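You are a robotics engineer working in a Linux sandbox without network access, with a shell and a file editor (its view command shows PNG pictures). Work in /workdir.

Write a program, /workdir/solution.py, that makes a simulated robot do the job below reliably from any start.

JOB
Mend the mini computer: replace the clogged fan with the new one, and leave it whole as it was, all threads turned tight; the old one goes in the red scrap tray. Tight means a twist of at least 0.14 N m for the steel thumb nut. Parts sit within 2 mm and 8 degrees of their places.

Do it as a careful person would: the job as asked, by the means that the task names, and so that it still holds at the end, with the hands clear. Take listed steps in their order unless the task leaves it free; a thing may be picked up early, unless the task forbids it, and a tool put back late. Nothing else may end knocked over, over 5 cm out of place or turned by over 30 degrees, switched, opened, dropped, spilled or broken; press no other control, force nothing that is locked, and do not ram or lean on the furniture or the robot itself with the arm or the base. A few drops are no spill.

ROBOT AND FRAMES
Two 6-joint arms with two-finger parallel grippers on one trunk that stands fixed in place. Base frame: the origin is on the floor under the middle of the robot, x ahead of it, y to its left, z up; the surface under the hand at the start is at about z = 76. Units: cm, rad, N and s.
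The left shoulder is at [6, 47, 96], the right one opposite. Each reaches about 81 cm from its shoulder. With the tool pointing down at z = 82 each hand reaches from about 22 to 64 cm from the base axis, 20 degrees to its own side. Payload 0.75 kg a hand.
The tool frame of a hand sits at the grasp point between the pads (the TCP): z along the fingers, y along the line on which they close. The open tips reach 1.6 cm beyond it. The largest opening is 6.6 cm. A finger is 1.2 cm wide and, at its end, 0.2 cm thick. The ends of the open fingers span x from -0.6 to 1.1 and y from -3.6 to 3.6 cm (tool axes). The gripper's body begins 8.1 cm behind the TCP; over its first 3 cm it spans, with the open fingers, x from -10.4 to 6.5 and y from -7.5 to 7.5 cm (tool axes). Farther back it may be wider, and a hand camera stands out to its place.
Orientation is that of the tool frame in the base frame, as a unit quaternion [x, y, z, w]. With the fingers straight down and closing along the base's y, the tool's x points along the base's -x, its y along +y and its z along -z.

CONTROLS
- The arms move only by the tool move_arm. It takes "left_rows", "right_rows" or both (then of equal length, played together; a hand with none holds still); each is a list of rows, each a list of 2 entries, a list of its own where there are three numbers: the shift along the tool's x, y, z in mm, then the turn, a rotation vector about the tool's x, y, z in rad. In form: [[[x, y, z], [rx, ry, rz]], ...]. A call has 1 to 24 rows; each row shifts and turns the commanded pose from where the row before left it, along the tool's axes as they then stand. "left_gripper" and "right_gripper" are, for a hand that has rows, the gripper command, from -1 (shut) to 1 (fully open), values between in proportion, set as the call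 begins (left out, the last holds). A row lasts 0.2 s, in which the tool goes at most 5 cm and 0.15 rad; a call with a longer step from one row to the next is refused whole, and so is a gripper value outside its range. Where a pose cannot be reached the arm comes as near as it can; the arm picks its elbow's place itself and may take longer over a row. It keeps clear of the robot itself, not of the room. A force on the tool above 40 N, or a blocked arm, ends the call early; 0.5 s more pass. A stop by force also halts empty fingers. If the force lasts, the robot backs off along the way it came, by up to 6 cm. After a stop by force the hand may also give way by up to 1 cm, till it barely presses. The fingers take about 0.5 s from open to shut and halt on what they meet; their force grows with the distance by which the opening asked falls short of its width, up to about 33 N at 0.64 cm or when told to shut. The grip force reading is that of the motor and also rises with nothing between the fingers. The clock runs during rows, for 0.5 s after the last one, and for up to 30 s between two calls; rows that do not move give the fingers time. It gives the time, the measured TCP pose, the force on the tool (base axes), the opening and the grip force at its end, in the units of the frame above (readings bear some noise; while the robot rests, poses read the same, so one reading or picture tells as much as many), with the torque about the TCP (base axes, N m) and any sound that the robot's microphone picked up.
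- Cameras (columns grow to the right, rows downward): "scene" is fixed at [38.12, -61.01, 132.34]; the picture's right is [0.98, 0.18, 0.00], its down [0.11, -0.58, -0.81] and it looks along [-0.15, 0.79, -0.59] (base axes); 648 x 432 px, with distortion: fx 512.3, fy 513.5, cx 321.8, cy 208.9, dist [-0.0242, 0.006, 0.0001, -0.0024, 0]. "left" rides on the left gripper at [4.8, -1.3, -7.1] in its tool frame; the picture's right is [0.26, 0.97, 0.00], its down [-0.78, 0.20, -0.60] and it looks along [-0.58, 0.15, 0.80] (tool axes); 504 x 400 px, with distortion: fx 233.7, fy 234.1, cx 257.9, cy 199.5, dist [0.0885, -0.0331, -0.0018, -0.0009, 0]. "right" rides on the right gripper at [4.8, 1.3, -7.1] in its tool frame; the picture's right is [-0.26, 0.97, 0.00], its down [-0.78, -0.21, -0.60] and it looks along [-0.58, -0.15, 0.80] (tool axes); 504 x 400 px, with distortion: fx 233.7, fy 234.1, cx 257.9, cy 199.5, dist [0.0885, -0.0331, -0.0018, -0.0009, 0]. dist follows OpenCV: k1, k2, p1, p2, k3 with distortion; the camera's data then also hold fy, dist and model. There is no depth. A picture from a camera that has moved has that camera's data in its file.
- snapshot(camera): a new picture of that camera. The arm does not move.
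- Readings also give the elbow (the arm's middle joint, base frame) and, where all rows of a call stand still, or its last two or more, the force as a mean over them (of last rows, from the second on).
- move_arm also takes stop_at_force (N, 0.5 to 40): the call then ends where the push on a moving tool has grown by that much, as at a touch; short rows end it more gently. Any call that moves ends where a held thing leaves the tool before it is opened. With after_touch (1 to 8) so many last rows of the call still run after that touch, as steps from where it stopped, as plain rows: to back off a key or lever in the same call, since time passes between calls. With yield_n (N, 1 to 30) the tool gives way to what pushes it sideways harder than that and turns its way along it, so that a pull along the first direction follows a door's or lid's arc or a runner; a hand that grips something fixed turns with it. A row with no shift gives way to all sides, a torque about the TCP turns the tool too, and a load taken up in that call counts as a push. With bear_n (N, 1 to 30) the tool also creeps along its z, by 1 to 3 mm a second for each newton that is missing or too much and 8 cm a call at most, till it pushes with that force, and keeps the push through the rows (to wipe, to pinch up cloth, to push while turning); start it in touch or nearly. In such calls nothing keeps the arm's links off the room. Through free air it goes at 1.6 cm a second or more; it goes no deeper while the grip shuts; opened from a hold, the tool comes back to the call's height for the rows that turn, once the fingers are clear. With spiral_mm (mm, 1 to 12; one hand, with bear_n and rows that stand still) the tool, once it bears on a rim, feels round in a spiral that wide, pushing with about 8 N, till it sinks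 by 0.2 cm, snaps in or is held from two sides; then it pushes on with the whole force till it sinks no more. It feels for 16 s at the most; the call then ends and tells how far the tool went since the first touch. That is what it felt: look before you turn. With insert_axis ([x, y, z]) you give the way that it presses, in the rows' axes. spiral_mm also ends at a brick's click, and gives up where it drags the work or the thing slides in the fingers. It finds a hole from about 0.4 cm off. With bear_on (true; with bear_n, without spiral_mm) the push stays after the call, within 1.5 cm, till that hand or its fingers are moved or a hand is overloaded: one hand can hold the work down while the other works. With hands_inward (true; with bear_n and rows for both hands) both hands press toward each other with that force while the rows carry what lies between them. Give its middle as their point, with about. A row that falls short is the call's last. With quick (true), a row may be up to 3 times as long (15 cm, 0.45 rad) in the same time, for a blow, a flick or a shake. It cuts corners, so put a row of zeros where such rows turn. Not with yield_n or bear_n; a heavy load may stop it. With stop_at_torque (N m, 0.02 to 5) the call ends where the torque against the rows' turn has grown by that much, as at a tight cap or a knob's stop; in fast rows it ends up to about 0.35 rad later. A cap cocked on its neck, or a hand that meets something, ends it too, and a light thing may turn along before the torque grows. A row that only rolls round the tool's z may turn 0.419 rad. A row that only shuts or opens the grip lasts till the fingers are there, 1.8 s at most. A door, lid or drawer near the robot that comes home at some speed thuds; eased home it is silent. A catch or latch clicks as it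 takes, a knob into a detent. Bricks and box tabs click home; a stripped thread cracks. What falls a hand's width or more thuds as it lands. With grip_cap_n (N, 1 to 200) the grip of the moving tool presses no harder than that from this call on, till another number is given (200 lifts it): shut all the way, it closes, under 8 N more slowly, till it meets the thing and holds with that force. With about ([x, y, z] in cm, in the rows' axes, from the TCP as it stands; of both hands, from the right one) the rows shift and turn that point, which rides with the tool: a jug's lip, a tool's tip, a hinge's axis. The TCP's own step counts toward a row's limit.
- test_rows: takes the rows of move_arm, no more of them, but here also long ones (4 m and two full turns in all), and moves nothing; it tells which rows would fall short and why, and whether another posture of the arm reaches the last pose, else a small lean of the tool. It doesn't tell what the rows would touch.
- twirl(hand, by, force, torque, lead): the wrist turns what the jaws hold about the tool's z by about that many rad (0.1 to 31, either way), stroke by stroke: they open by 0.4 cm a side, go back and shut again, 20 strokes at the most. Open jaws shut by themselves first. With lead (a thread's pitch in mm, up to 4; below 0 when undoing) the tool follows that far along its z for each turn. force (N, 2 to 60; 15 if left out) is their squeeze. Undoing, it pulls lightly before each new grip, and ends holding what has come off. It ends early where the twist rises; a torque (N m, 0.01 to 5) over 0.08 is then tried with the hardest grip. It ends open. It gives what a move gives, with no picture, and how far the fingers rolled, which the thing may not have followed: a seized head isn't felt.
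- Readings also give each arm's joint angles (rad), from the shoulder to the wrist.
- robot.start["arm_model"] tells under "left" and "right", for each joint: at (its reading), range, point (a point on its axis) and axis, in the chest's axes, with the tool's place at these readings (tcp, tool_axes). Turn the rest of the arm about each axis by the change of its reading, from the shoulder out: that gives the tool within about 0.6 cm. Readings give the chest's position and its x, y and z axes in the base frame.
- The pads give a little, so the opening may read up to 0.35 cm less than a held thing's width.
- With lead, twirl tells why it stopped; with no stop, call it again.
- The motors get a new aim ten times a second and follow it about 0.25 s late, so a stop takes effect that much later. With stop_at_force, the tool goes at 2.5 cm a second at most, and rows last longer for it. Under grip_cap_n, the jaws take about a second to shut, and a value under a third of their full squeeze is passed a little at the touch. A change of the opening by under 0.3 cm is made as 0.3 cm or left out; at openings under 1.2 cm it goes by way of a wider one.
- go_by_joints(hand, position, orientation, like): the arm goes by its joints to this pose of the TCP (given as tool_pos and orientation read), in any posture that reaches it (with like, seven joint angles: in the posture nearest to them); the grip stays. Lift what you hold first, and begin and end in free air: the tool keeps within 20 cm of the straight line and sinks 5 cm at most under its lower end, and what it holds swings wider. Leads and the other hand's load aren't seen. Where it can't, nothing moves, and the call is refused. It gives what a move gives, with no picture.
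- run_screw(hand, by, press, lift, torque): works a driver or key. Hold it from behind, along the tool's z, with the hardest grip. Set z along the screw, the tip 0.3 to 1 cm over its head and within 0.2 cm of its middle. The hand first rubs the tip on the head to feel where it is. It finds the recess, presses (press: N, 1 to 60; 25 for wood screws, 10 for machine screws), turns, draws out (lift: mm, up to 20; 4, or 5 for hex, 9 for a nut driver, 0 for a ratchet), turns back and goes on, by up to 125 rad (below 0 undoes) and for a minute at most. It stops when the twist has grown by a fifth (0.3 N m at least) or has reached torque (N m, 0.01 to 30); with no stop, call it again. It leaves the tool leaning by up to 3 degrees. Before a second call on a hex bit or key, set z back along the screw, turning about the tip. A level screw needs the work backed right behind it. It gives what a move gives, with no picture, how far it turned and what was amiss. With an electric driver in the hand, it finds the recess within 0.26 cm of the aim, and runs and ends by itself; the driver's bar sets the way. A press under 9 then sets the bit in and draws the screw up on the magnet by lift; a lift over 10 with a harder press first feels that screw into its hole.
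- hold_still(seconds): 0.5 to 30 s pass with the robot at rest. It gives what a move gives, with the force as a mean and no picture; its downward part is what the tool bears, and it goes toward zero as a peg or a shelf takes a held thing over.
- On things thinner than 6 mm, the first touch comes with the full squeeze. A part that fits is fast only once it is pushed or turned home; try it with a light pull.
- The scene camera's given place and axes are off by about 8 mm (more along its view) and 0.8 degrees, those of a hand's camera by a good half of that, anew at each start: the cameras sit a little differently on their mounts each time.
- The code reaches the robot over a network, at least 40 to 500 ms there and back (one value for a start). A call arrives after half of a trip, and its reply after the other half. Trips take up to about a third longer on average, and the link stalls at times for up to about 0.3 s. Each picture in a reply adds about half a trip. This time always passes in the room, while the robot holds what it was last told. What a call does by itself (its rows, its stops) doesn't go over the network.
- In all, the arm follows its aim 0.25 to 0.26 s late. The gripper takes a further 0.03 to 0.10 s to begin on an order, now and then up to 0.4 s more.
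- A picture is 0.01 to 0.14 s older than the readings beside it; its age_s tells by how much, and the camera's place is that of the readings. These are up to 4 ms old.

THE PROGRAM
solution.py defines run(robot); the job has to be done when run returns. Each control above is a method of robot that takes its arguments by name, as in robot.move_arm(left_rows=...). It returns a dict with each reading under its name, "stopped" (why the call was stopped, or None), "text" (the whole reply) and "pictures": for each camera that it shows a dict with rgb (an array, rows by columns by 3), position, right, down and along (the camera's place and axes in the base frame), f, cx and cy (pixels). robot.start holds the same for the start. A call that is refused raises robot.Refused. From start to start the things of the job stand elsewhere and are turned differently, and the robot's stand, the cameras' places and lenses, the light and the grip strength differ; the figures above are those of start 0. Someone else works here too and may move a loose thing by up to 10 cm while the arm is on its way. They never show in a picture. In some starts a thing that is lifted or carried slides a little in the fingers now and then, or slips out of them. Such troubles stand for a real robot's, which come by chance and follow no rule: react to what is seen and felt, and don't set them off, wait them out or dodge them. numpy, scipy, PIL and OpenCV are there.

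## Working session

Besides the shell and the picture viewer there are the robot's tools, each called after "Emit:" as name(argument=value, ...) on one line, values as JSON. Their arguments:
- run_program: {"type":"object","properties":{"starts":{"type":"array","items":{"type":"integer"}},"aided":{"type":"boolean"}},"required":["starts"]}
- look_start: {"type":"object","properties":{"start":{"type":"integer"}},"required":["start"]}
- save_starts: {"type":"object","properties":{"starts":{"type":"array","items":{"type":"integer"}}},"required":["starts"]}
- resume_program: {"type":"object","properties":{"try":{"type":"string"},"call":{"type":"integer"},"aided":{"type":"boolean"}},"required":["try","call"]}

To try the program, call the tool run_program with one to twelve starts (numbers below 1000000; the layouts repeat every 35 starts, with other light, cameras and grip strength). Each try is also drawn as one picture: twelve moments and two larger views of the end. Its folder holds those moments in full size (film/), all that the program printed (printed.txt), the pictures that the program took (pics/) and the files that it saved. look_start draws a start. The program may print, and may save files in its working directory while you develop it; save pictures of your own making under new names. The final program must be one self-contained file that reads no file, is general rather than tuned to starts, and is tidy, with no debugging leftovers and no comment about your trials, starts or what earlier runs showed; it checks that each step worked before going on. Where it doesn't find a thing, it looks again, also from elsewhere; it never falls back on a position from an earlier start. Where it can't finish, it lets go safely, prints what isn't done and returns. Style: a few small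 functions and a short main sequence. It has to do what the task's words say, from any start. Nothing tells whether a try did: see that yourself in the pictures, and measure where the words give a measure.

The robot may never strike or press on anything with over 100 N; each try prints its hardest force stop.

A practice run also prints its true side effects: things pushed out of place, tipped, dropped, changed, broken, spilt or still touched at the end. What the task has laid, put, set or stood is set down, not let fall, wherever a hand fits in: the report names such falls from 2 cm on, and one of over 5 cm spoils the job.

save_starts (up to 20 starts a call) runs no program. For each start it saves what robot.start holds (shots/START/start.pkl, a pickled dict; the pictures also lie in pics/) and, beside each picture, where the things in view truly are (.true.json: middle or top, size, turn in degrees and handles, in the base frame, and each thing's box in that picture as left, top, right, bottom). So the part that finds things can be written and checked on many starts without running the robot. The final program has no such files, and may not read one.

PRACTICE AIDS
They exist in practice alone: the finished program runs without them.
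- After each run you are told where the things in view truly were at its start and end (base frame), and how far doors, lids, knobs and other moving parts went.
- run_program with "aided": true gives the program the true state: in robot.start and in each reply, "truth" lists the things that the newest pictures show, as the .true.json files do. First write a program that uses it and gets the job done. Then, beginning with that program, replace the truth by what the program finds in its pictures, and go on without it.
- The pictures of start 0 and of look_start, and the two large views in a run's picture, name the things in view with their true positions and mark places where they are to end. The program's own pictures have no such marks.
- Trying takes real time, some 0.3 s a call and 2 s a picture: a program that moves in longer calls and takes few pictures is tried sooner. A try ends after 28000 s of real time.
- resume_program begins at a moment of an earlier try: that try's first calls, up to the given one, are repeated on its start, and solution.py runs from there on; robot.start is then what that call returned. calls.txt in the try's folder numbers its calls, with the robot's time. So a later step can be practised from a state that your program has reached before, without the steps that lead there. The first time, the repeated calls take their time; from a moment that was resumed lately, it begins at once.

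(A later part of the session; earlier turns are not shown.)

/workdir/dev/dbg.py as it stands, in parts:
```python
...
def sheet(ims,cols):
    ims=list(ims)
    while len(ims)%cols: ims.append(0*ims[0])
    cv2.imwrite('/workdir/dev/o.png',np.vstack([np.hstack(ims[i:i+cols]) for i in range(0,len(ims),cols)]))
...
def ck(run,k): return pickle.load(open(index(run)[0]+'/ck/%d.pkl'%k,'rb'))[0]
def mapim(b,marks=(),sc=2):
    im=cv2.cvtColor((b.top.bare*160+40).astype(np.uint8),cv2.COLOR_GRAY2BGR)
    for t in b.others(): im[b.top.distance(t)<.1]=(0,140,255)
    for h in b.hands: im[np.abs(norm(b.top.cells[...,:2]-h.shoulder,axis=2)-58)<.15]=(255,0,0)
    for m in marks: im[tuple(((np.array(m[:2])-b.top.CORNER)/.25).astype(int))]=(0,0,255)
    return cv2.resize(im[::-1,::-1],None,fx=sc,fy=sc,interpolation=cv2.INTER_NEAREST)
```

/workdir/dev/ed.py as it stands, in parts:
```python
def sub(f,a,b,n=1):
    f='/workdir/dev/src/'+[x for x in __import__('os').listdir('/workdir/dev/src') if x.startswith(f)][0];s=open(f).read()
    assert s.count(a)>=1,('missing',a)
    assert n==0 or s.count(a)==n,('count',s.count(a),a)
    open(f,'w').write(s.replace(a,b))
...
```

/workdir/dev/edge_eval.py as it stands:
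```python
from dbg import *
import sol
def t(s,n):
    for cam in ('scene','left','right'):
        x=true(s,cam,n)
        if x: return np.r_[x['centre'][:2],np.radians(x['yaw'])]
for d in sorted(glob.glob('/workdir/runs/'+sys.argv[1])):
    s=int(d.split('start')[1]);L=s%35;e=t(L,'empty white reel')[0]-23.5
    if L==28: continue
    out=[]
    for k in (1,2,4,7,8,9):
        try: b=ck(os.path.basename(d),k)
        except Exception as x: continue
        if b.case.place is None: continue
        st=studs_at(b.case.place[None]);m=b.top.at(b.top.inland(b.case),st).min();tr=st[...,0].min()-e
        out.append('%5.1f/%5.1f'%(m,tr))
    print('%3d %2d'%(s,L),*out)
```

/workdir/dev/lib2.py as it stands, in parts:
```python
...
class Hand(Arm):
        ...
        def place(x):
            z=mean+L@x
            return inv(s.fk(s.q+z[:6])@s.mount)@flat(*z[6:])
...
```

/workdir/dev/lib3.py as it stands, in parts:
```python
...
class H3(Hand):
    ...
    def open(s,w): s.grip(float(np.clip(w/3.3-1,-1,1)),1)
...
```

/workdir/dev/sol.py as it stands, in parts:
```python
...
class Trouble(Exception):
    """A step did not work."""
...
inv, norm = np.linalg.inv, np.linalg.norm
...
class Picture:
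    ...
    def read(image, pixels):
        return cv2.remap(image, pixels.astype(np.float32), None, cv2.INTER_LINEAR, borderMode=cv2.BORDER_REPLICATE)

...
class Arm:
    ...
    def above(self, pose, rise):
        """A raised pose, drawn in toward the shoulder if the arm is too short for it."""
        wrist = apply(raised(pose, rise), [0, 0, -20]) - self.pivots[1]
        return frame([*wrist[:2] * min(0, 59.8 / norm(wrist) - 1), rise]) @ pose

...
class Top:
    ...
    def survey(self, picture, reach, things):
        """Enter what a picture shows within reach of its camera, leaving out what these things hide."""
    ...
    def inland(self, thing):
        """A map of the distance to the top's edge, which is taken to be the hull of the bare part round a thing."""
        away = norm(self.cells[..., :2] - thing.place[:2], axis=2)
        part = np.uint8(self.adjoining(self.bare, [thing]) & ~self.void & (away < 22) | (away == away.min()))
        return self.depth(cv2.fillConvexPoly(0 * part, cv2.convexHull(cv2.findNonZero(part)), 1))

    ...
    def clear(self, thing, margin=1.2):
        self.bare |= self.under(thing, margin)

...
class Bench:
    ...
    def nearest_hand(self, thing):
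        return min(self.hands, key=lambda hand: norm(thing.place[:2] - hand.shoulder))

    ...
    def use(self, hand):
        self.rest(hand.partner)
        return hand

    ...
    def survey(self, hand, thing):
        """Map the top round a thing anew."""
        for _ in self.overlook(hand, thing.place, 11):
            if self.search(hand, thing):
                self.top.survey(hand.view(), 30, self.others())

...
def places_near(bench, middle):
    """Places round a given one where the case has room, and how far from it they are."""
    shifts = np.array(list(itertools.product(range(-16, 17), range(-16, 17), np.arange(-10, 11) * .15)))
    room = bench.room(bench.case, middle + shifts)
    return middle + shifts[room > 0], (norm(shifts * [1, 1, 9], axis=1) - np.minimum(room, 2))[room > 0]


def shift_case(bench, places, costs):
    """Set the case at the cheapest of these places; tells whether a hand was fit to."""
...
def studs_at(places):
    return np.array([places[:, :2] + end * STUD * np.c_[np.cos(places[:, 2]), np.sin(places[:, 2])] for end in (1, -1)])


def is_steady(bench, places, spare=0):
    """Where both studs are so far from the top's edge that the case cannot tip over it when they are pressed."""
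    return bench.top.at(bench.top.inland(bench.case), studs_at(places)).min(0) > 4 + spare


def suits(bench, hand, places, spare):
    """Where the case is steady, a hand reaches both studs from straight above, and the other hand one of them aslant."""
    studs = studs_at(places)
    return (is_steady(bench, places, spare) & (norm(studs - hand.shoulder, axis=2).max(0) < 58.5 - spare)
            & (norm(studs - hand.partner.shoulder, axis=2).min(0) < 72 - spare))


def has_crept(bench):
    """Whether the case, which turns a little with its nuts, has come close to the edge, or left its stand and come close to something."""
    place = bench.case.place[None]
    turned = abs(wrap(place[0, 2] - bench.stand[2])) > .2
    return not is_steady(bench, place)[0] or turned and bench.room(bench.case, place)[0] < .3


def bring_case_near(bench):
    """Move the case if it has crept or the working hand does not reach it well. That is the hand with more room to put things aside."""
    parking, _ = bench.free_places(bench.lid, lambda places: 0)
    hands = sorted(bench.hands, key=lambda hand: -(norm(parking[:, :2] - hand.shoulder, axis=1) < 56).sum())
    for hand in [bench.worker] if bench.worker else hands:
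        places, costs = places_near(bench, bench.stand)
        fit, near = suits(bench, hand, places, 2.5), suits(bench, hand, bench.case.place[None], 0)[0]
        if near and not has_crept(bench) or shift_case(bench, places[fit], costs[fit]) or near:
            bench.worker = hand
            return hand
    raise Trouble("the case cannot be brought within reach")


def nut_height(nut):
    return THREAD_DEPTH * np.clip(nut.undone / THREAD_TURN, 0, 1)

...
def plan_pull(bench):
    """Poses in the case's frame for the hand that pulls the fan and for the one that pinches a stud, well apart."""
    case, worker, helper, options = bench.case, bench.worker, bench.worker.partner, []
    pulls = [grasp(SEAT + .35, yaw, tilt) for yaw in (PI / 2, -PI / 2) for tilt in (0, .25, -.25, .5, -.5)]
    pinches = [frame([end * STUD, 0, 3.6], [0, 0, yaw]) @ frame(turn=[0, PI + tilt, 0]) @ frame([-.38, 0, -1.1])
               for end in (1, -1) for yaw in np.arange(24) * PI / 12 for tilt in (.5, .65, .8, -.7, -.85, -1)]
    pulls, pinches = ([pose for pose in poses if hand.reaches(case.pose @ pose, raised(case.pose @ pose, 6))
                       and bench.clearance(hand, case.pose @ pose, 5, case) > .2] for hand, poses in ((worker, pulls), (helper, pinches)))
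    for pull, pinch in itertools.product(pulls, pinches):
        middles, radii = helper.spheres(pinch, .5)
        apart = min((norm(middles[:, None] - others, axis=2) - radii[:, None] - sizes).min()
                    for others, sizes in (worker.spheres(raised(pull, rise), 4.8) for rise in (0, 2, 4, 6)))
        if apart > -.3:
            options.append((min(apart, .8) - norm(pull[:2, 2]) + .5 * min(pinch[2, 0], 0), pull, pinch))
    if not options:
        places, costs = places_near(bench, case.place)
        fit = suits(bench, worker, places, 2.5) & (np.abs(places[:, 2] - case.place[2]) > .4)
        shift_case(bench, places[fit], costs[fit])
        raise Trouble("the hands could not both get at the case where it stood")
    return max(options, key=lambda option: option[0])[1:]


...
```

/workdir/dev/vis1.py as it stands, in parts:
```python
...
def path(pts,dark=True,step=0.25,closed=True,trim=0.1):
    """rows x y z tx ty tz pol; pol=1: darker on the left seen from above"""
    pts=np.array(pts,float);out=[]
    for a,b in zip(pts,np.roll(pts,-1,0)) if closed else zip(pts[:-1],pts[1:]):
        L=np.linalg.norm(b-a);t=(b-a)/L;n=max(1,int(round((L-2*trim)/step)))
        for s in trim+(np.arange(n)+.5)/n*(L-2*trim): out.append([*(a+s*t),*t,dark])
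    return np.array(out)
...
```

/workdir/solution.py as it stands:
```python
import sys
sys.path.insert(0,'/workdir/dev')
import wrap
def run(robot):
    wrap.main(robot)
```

Emit:
run_program(starts=[430,465,500,535], aided=true)

```text
start 430: the program ran to its end; ended at 1334 s after 903 calls; force stops 0; side effects: none; picture: runs/074_start430/film.png
truly, at the start (base frame, cm): mini computer case middle [35.5, 6.9, 78.1], turned -57.0 degrees; vented lid middle [35.5, 6.9, 78.9], turned -57.0 degrees; new fan middle [39.0, -11.1, 76.5], turned 87.0 degrees; steel thumb nut middle [32.9, 10.9, 80.0], turned -57.0 degrees; steel thumb nut middle [38.1, 2.8, 80.0], turned -57.0 degrees; clogged fan middle [35.5, 6.9, 77.9], turned -57.0 degrees; red scrap tray top [52.0, 6.1, 76.4], turned -76.0 degrees; empty white reel middle [53.5, -9.5, 77.2], turned -70.0 degrees; red scrap tray middle [52.0, 6.1, 77.1], turned -76.0 degrees; kitchen scale tare button middle [62.4, -2.5, 77.9], slid to -0.0 (shut 0.0, open 0.2); mug middle [63.0, -17.0, 80.7], turned -120.0 degrees; soldering iron middle [66.1, 34.5, 79.9], turned -90.0 degrees; soldering iron rest middle [66.0, 36.0, 78.3], turned -90.0 degrees; top desk drawer middle [48.5, -1.9, 61.8], slid to 0.0 (shut 0.0, open 36.0); steel board holder middle [59.5, 46.5, 76.7], turned -90.0 degrees; kitchen scale middle [71.0, 3.0, 76.9], turned -90.0 degrees
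truly, at the end (base frame, cm): mini computer case middle [35.9, 7.8, 78.1], turned -63.0 degrees; vented lid middle [35.9, 7.8, 78.9], turned -63.0 degrees; new fan middle [35.9, 7.8, 77.9], turned -153.0 degrees; steel thumb nut middle [33.7, 12.1, 80.0], turned -25.0 degrees; steel thumb nut middle [38.0, 3.5, 80.0], turned -69.0 degrees; clogged fan middle [52.1, 5.9, 76.9], turned 29.0 degrees; red scrap tray top [52.0, 6.1, 76.4], turned -76.0 degrees; empty white reel middle [53.5, -9.5, 77.2], turned -70.0 degrees; red scrap tray middle [52.0, 6.1, 77.1], turned -76.0 degrees; mug middle [63.0, -17.0, 80.7], turned -120.0 degrees
truly, parts that move: kitchen scale tare button slides from 0 (shut) to 2 (open) mm: -0 at the start, -0 to -0 on the way, -0 at the end; top desk drawer slides from 0 (shut) to 360 (open) mm: 0 at the start, 0 to 0 on the way, 0 at the end; middle desk drawer slides from 0 (shut) to 360 (open) mm: 0 at the start, 0 to 0 on the way, 0 at the end
530 fit new fan: the new fan does not snap in
calls 903 t 1334.2 cpu 86 0:0 1:50 2:211 3:317 4:343 5:397 6:578 7:621 8:734 9:871 10:902

start 465: the program ran to its end; ended at 1484 s after 889 calls; force stops 0; side effects: none; picture: runs/074_start465/film.png
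truly, at the start (base frame, cm): mini computer case middle [35.5, 6.9, 78.1], turned -57.0 degrees; vented lid middle [35.5, 6.9, 78.9], turned -57.0 degrees; new fan middle [39.0, -11.1, 76.5], turned 87.0 degrees; steel thumb nut middle [32.9, 10.9, 80.0], turned -57.0 degrees; steel thumb nut middle [38.1, 2.8, 80.0], turned -57.0 degrees; clogged fan middle [35.5, 6.9, 77.9], turned -57.0 degrees; red scrap tray top [52.0, 6.1, 76.4], turned -76.0 degrees; red scrap tray middle [52.0, 6.1, 77.1], turned -76.0 degrees; empty white reel middle [53.5, -9.5, 77.2], turned -70.0 degrees; kitchen scale tare button middle [62.4, -2.5, 77.9], slid to -0.0 (shut 0.0, open 0.2); mug middle [63.0, -17.0, 80.7], turned -120.0 degrees; soldering iron middle [66.1, 34.5, 79.9], turned -90.0 degrees; top desk drawer middle [48.5, -1.9, 61.8], slid to 0.0 (shut 0.0, open 36.0); soldering iron rest middle [66.0, 36.0, 78.3], turned -90.0 degrees; green practice board middle [59.5, 46.5, 77.4], turned -90.0 degrees; steel board holder middle [59.5, 46.5, 76.7], turned -90.0 degrees
truly, at the end (base frame, cm): mini computer case middle [36.4, 7.0, 78.1], turned -56.0 degrees; vented lid middle [36.4, 7.1, 78.9], turned -56.0 degrees; new fan middle [36.4, 7.0, 77.9], turned -146.0 degrees; steel thumb nut middle [33.7, 11.0, 80.0], turned -77.0 degrees; steel thumb nut middle [39.1, 3.1, 80.0], turned -71.0 degrees; clogged fan middle [52.1, 6.0, 76.9], turned 29.0 degrees; red scrap tray top [52.0, 6.1, 76.4], turned -76.0 degrees; empty white reel middle [53.5, -9.5, 77.2], turned -70.0 degrees; green practice board middle [59.5, 46.5, 77.4], turned -90.0 degrees; steel board holder middle [59.5, 46.5, 76.7], turned -90.0 degrees; red scrap tray middle [52.0, 6.1, 77.1],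 turned -76.0 degrees; soldering iron middle [66.1, 34.5, 79.9], turned -90.0 degrees; mug middle [63.0, -17.0, 80.7], turned -120.0 degrees
truly, parts that move: kitchen scale tare button slides from 0 (shut) to 2 (open) mm: -0 at the start, -0 to -0 on the way, -0 at the end; top desk drawer slides from 0 (shut) to 360 (open) mm: 0 at the start, 0 to 0 on the way, 0 at the end; middle desk drawer slides from 0 (shut) to 360 (open) mm: 0 at the start, 0 to 0 on the way, 0 at the end
528 put on lid: the lid is out of sight
calls 889 t 1483.5 cpu 84 0:0 1:50 2:233 3:358 4:387 5:435 6:502 7:570 8:702 9:856 10:888

start 500: the program ran to its end; ended at 1572 s after 872 calls; force stops 0; side effects: none; picture: runs/074_start500/film.png
truly, at the start (base frame, cm): mini computer case middle [35.5, 6.9, 78.1], turned -57.0 degrees; vented lid middle [35.5, 6.9, 78.9], turned -57.0 degrees; new fan middle [39.0, -11.1, 76.5], turned 87.0 degrees; steel thumb nut middle [32.9, 10.9, 80.0], turned -57.0 degrees; steel thumb nut middle [38.1, 2.8, 80.0], turned -57.0 degrees; clogged fan middle [35.5, 6.9, 77.9], turned -57.0 degrees; red scrap tray top [52.0, 6.1, 76.4], turned -76.0 degrees; empty white reel middle [53.5, -9.5, 77.2], turned -70.0 degrees; red scrap tray middle [52.0, 6.1, 77.1], turned -76.0 degrees; mug middle [63.0, -17.0, 80.7], turned -120.0 degrees; kitchen scale tare button middle [62.4, -2.5, 77.9], slid to -0.0 (shut 0.0, open 0.2); top desk drawer middle [48.5, -1.9, 61.8], slid to 0.0 (shut 0.0, open 36.0); kitchen scale middle [71.0, 3.0, 76.9], turned -90.0 degrees
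truly, at the end (base frame, cm): mini computer case middle [37.0, 8.4, 78.1], turned -59.0 degrees; vented lid middle [37.0, 8.4, 78.9], turned -58.0 degrees; new fan middle [37.0, 8.4, 77.9], turned -59.0 degrees; steel thumb nut middle [34.5, 12.4, 80.0], turned 24.0 degrees; steel thumb nut middle [39.5, 4.3, 80.0], turned -114.0 degrees; clogged fan middle [52.0, 5.9, 76.9], turned 29.0 degrees; red scrap tray top [52.0, 6.1, 76.4], turned -76.0 degrees; empty white reel middle [53.5, -9.5, 77.2], turned -70.0 degrees; red scrap tray middle [52.0, 6.1, 77.1], turned -76.0 degrees; mug middle [63.0, -17.0, 80.7], turned -120.0 degrees
truly, parts that move: kitchen scale tare button slides from 0 (shut) to 2 (open) mm: -0 at the start, -0 to -0 on the way, -0 at the end; top desk drawer slides from 0 (shut) to 360 (open) mm: 0 at the start, 0 to 0 on the way, 0 at the end; middle desk drawer slides from 0 (shut) to 360 (open) mm: 0 at the start, 0 to 0 on the way, 0 at the end
calls 872 t 1572.3 cpu 82 0:0 1:54 2:220 3:392 4:418 5:474 6:538 7:576 8:745 9:860 10:870

start 535: the program ran to its end; ended at 1335 s after 866 calls; force stops 0; side effects: none; picture: runs/074_start535/film.png
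truly, at the start (base frame, cm): mini computer case middle [35.5, 6.9, 78.1], turned -57.0 degrees; vented lid middle [35.5, 6.9, 78.9], turned -57.0 degrees; new fan middle [39.0, -11.1, 76.5], turned 87.0 degrees; steel thumb nut middle [32.9, 10.9, 80.0], turned -57.0 degrees; steel thumb nut middle [38.1, 2.8, 80.0], turned -57.0 degrees; clogged fan middle [35.5, 6.9, 77.9], turned -57.0 degrees; red scrap tray top [52.0, 6.1, 76.4], turned -76.0 degrees; empty white reel middle [53.5, -9.5, 77.2], turned -70.0 degrees; red scrap tray middle [52.0, 6.1, 77.1], turned -76.0 degrees; mug middle [63.0, -17.0, 80.7], turned -120.0 degrees; kitchen scale tare button middle [62.4, -2.5, 77.9], slid to -0.0 (shut 0.0, open 0.2); lid middle [77.0, -18.0, 97.0], turned -70.0 degrees
truly, at the end (base frame, cm): mini computer case middle [36.5, 8.9, 78.1], turned -67.0 degrees; vented lid middle [36.5, 8.9, 78.9], turned -67.0 degrees; new fan middle [36.5, 8.9, 77.9], turned -157.0 degrees; steel thumb nut middle [34.7, 13.3, 80.0], turned -25.0 degrees; steel thumb nut middle [38.3, 4.5, 80.0], turned -75.0 degrees; clogged fan middle [52.1, 6.0, 76.9], turned 29.0 degrees; red scrap tray top [52.0, 6.1, 76.4], turned -76.0 degrees; empty white reel middle [53.5, -9.5, 77.2], turned -70.0 degrees; red scrap tray middle [52.0, 6.1, 77.1], turned -76.0 degrees; mug middle [63.0, -17.0, 80.7], turned -120.0 degrees
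truly, parts that move: kitchen scale tare button slides from 0 (shut) to 2 (open) mm: -0 at the start, -0 to -0 on the way, -0 at the end; top desk drawer slides from 0 (shut) to 360 (open) mm: 0 at the start, 0 to 0 on the way, 0 at the end; middle desk drawer slides from 0 (shut) to 360 (open) mm: 0 at the start, 0 to 0 on the way, 0 at the end
calls 866 t 1335.2 cpu 80 0:0 1:50 2:190 3:334 4:362 5:408 6:540 7:613 8:721 9:854 10:864
```

```bash
cd /workdir/dev; python edge_eval.py '074_start*'; grep -c shift_case /workdir/runs/074_start*/log.txt; cat > t1.py <<'E'
from dbg import *
import sol
ims=[]
for s in (430,465,500,535):
    for k in (1,7):
        b=ck('074_start%d'%s,k)
        im=mapim(b,sc=1)
        v=b.top.void[::-1,::-1]
        im[v]=(im[v]*[.6,.6,1]).astype(np.uint8)+np.uint8([0,0,0])
        inl=b.top.inland(b.case)[::-1,::-1]
        im[(inl>0)&(inl<.3)]=(0,255,0)
        im=cv2.resize(im[40:,40:300],None,fx=2,fy=2,interpolation=0)
        places,costs=places_near(b,b.stand)
        print(s,k,b.case.place,len(places),[suits(b,h,places,2.5).sum() for h in b.hands],[suits(b,h,places,1).sum() for h in b.hands],b.worker and b.worker.side)
        ims.append(im)
sheet(ims,2)
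E
python t1.py
```

```text
430 10   3.6/  2.6   6.7/  5.7   6.8/  5.8   6.6/  5.8   5.8/  5.0   5.5/  4.8
465 10   3.2/  2.9   6.9/  6.6   6.2/  6.0   7.3/  7.1   6.7/  6.4   5.8/  5.6
500 10   3.3/  3.0   4.0/  3.7   8.4/  8.1   8.2/  8.0   5.7/  5.4   5.0/  4.8
535 10   3.5/  3.0   5.0/  4.5   6.6/  6.1   6.3/  5.8   6.4/  5.9   5.5/  5.0
/workdir/runs/074_start430/log.txt:3
/workdir/runs/074_start465/log.txt:4
/workdir/runs/074_start500/log.txt:4
/workdir/runs/074_start535/log.txt:2
430 1 [35.34  7.48 -0.96] 3118 [np.int64(411), np.int64(0)] [np.int64(917), np.int64(9)] None
430 7 [36.95  7.65 -1.33] 1774 [np.int64(17), np.int64(0)] [np.int64(129), np.int64(12)] left
465 1 [35.68  7.29 -0.96] 2883 [np.int64(280), np.int64(0)] [np.int64(706), np.int64(7)] None
465 7 [38.55  7.55 -1.26] 1797 [np.int64(299), np.int64(0)] [np.int64(624), np.int64(0)] left
500 1 [35.75  7.02 -0.96] 3312 [np.int64(484), np.int64(0)] [np.int64(1092), np.int64(13)] None
500 7 [39.37  8.37 -1.28] 3625 [np.int64(487), np.int64(0)] [np.int64(877), np.int64(62)] left
535 1 [35.71  7.03 -0.96] 3144 [np.int64(380), np.int64(0)] [np.int64(882), np.int64(10)] None
535 7 [36.92  7.35 -1.34] 1905 [np.int64(2), np.int64(0)] [np.int64(57), np.int64(18)] left
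```

View /workdir/dev/o.png

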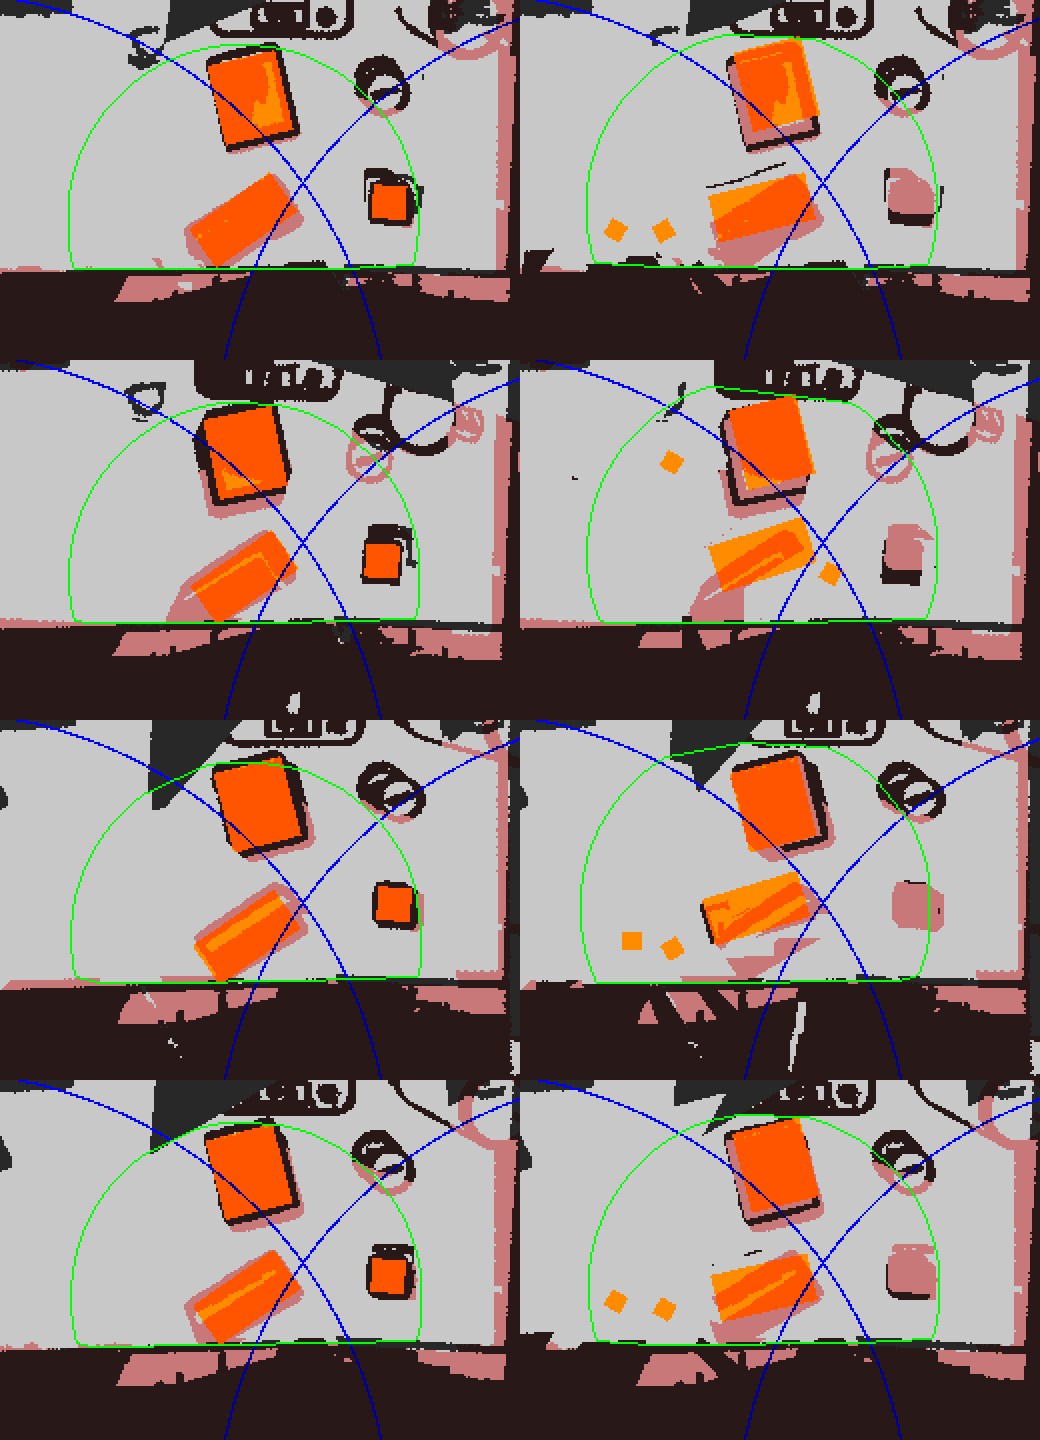

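```bash
cd /workdir/dev; cat ed.py; python - <<'E'
from ed import *
sub('h','''    """Where the case is steady, a hand reaches both studs from straight above, and the other hand one of them aslant."""
    studs = studs_at(places)
    return (is_steady(bench, places, spare) & (norm(studs - hand.shoulder, axis=2).max(0) < 58.5 - spare)
            & (norm(studs - hand.partner.shoulder, axis=2).min(0) < 72 - spare))
''','''    """Where the case is steady and a hand reaches both studs from straight above. While the old fan is in, the other hand must reach one."""
    studs = studs_at(places)
    helped = (bench.old_fan.place is not None) | (norm(studs - hand.partner.shoulder, axis=2).min(0) < 72 - spare)
    return is_steady(bench, places, spare) & (norm(studs - hand.shoulder, axis=2).max(0) < 58.5 - spare) & helped
''')
sub('h','''    for hand in [bench.worker] if bench.worker else hands:
        places, costs = places_near(bench, bench.stand)
        fit, near = suits(bench, hand, places, 2.5), suits(bench, hand, bench.case.place[None], 0)[0]
        if near and not has_crept(bench) or shift_case(bench, places[fit], costs[fit]) or near:
            bench.worker = hand
            return hand
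    raise Trouble("the case cannot be brought within reach")
''','''    places, costs = places_near(bench, bench.stand)
    for spare, hand in itertools.product((2.5, 1), [bench.worker] if bench.worker else hands):
        fit, near = suits(bench, hand, places, spare), suits(bench, hand, bench.case.place[None], 0)[0]
        if near and not has_crept(bench) or shift_case(bench, places[fit], costs[fit]) or near:
            bench.worker = hand
            return hand
    bench.survey(bench.use(bench.nearest_hand(bench.case)), bench.case)
    bench.top.clear(bench.case, 2)
    raise Trouble("the case cannot be brought within reach")
''')
E
cat > build.py <<'E'
import glob,re
s=''.join(open(f).read() for f in sorted(glob.glob('/workdir/dev/src/*.py')))
open('/workdir/dev/sol.py','w').write(re.sub(r'\n+(# -{20,} )', r'\n\n\n\1', s))
E
python build.py; cat > t1.py <<'E'
from dbg import *
import sol
for d in sorted(glob.glob('/workdir/runs/07[24]_start*')):
    out=[]
    for k in (1,2,3,4,6,7,8):
        b=ck(os.path.basename(d),k)
        places,costs=places_near(b,b.stand)
        hs=[b.worker] if b.worker else b.hands
        out.append('%4d/%4d'%(max(suits(b,h,places,2.5).sum() for h in hs),max(suits(b,h,places,1).sum() for h in hs)))
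    print(os.path.basename(d),int(d.split('start')[1])%35,*out)
E
python t1.py
```

```text
def sub(f,a,b,n=1):
    f='/workdir/dev/src/'+[x for x in __import__('os').listdir('/workdir/dev/src') if x.startswith(f)][0];s=open(f).read()
    assert s.count(a)>=1,('missing',a)
    assert n==0 or s.count(a)==n,('count',s.count(a),a)
    open(f,'w').write(s.replace(a,b))
def cut(f,a,b,new):
    f='/workdir/dev/src/'+[x for x in __import__('os').listdir('/workdir/dev/src') if x.startswith(f)][0];s=open(f).read()
    i=s.index(a);j=s.index(b,i+1) if b else len(s);open(f,'w').write(s[:i]+new+s[j:])
072_start115 10  370/ 880  351/ 825  327/ 692   71/ 131   71/ 131  413/ 877  811/1509
072_start163 23  157/ 541   15/ 117    4/  74    4/  74   44/ 179   44/ 179   76/ 273
072_start177 2 1119/2115  764/1481  143/ 545   51/ 240  201/ 392 1936/2605 1803/2391
072_start183 8  319/ 919  328/ 931  294/ 807  125/ 383  133/ 393  531/1278  600/1395
072_start189 14   92/ 290   48/ 263   47/ 278   43/ 268  151/ 457  212/ 651   32/ 311
072_start190 15 2237/3583 1704/2848 1643/2728  630/1237  627/1203 1180/1918 1614/2511
072_start203 28  187/ 424  138/ 366   64/ 169  141/ 369   48/ 131   58/ 151  114/ 271
072_start220 10  374/ 896  431/ 913  379/ 730  150/ 332  147/ 321  495/ 925  379/ 792
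072_start255 10  442/ 985  473/1000  499/ 956   55/ 158   55/ 155  877/1468  888/1624
072_start290 10  318/ 782    0/  53  395/ 786    4/  46    5/  48   58/ 239  116/ 323
072_start325 10  218/ 609    1/  93    6/  94    6/  73    6/  77    8/ 100  165/ 427
072_start360 10  437/1030  497/1053  499/ 983   21/  91   23/  83  776/1321  139/ 388
074_start430 10  411/ 917  453/ 939  349/ 660   29/ 105    7/  55  109/ 327   43/ 165
074_start465 10  280/ 706  294/ 728  306/ 675  114/ 221   27/  94  368/ 806  465/1017
074_start500 10  484/1092   55/ 309  487/ 855   70/ 230   74/ 242  834/1321   86/ 288
074_start535 10  380/ 882  402/ 860  331/ 650    5/  74    4/  64   57/ 198  199/ 496
```

```bash
cd /workdir/dev; python - <<'E'
from ed import *
sub('h','''        fit = suits(bench, worker, places, 2.5) & (np.abs(places[:, 2] - case.place[2]) > .4)
        shift_case(bench, places[fit], costs[fit])
''','''        fit = suits(bench, worker, places, 1) & (np.abs(places[:, 2] - case.place[2]) > .4)
        shift_case(bench, places[fit], (costs - 15 * suits(bench, worker, places, 2.5))[fit])
''')
E
python build.py; cp sol.py /workdir/solution.py; diff good_073.py sol.py; (time python dry.py 1 all) 2>&1 | tail -8; python -c "print([ (s,s%35) for s in (570,573,574,575,576,577,578,579,580,581,582,583,605)])"
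```

```text
1058c1058
<     """Where the case is steady, a hand reaches both studs from straight above, and the other hand one of them aslant."""
---
>     """Where the case is steady and a hand reaches both studs from straight above. While the old fan is in, the other hand must reach one."""
1060,1061c1060,1061
<     return (is_steady(bench, places, spare) & (norm(studs - hand.shoulder, axis=2).max(0) < 58.5 - spare)
<             & (norm(studs - hand.partner.shoulder, axis=2).min(0) < 72 - spare))
---
>     helped = (bench.old_fan.place is not None) | (norm(studs - hand.partner.shoulder, axis=2).min(0) < 72 - spare)
>     return is_steady(bench, places, spare) & (norm(studs - hand.shoulder, axis=2).max(0) < 58.5 - spare) & helped
1075,1077c1075,1077
<     for hand in [bench.worker] if bench.worker else hands:
<         places, costs = places_near(bench, bench.stand)
<         fit, near = suits(bench, hand, places, 2.5), suits(bench, hand, bench.case.place[None], 0)[0]
---
>     places, costs = places_near(bench, bench.stand)
>     for spare, hand in itertools.product((2.5, 1), [bench.worker] if bench.worker else hands):
>         fit, near = suits(bench, hand, places, spare), suits(bench, hand, bench.case.place[None], 0)[0]
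1080a1081,1082
>     bench.survey(bench.use(bench.nearest_hand(bench.case)), bench.case)
>     bench.top.clear(bench.case, 2)
1220,1221c1222,1223
<         fit = suits(bench, worker, places, 2.5) & (np.abs(places[:, 2] - case.place[2]) > .4)
<         shift_case(bench, places[fit], costs[fit])
---
>         fit = suits(bench, worker, places, 1) & (np.abs(places[:, 2] - case.place[2]) > .4)
>         shift_case(bench, places[fit], (costs - 15 * suits(bench, worker, places, 2.5))[fit])
31 l l:case(42,10) l:nut(36,2) l:nut(36,21) l:lid(47,21) GAP10 pull0.5/0.6 l:old fan(37,-5) r:old fan(40,-14) l:new fan(55,27) l:case(44,7) 
32 l l:nut(32,2) l:nut(31,8) l:lid(42,21) GAP8 pull0.5/0.6 l:old fan(31,-9) r:old fan(36,-19) l:new fan(31,18) 
33 l l:nut(36,4) l:nut(32,17) l:lid(41,23) GAP10 pull0.5/0.6 l:old fan(36,-3) r:old fan(36,-13) 
34 l l:nut(31,12) l:nut(32,18) l:lid(44,22) GAP10 pull0.5/0.6 l:old fan(36,-6) r:old fan(35,-17) l:case(38,6) 

real	3m10.452s
user	5m43.871s
sys	0m9.419s
[(570, 10), (573, 13), (574, 14), (575, 15), (576, 16), (577, 17), (578, 18), (579, 19), (580, 20), (581, 21), (582, 22), (583, 23), (605, 10)]
```

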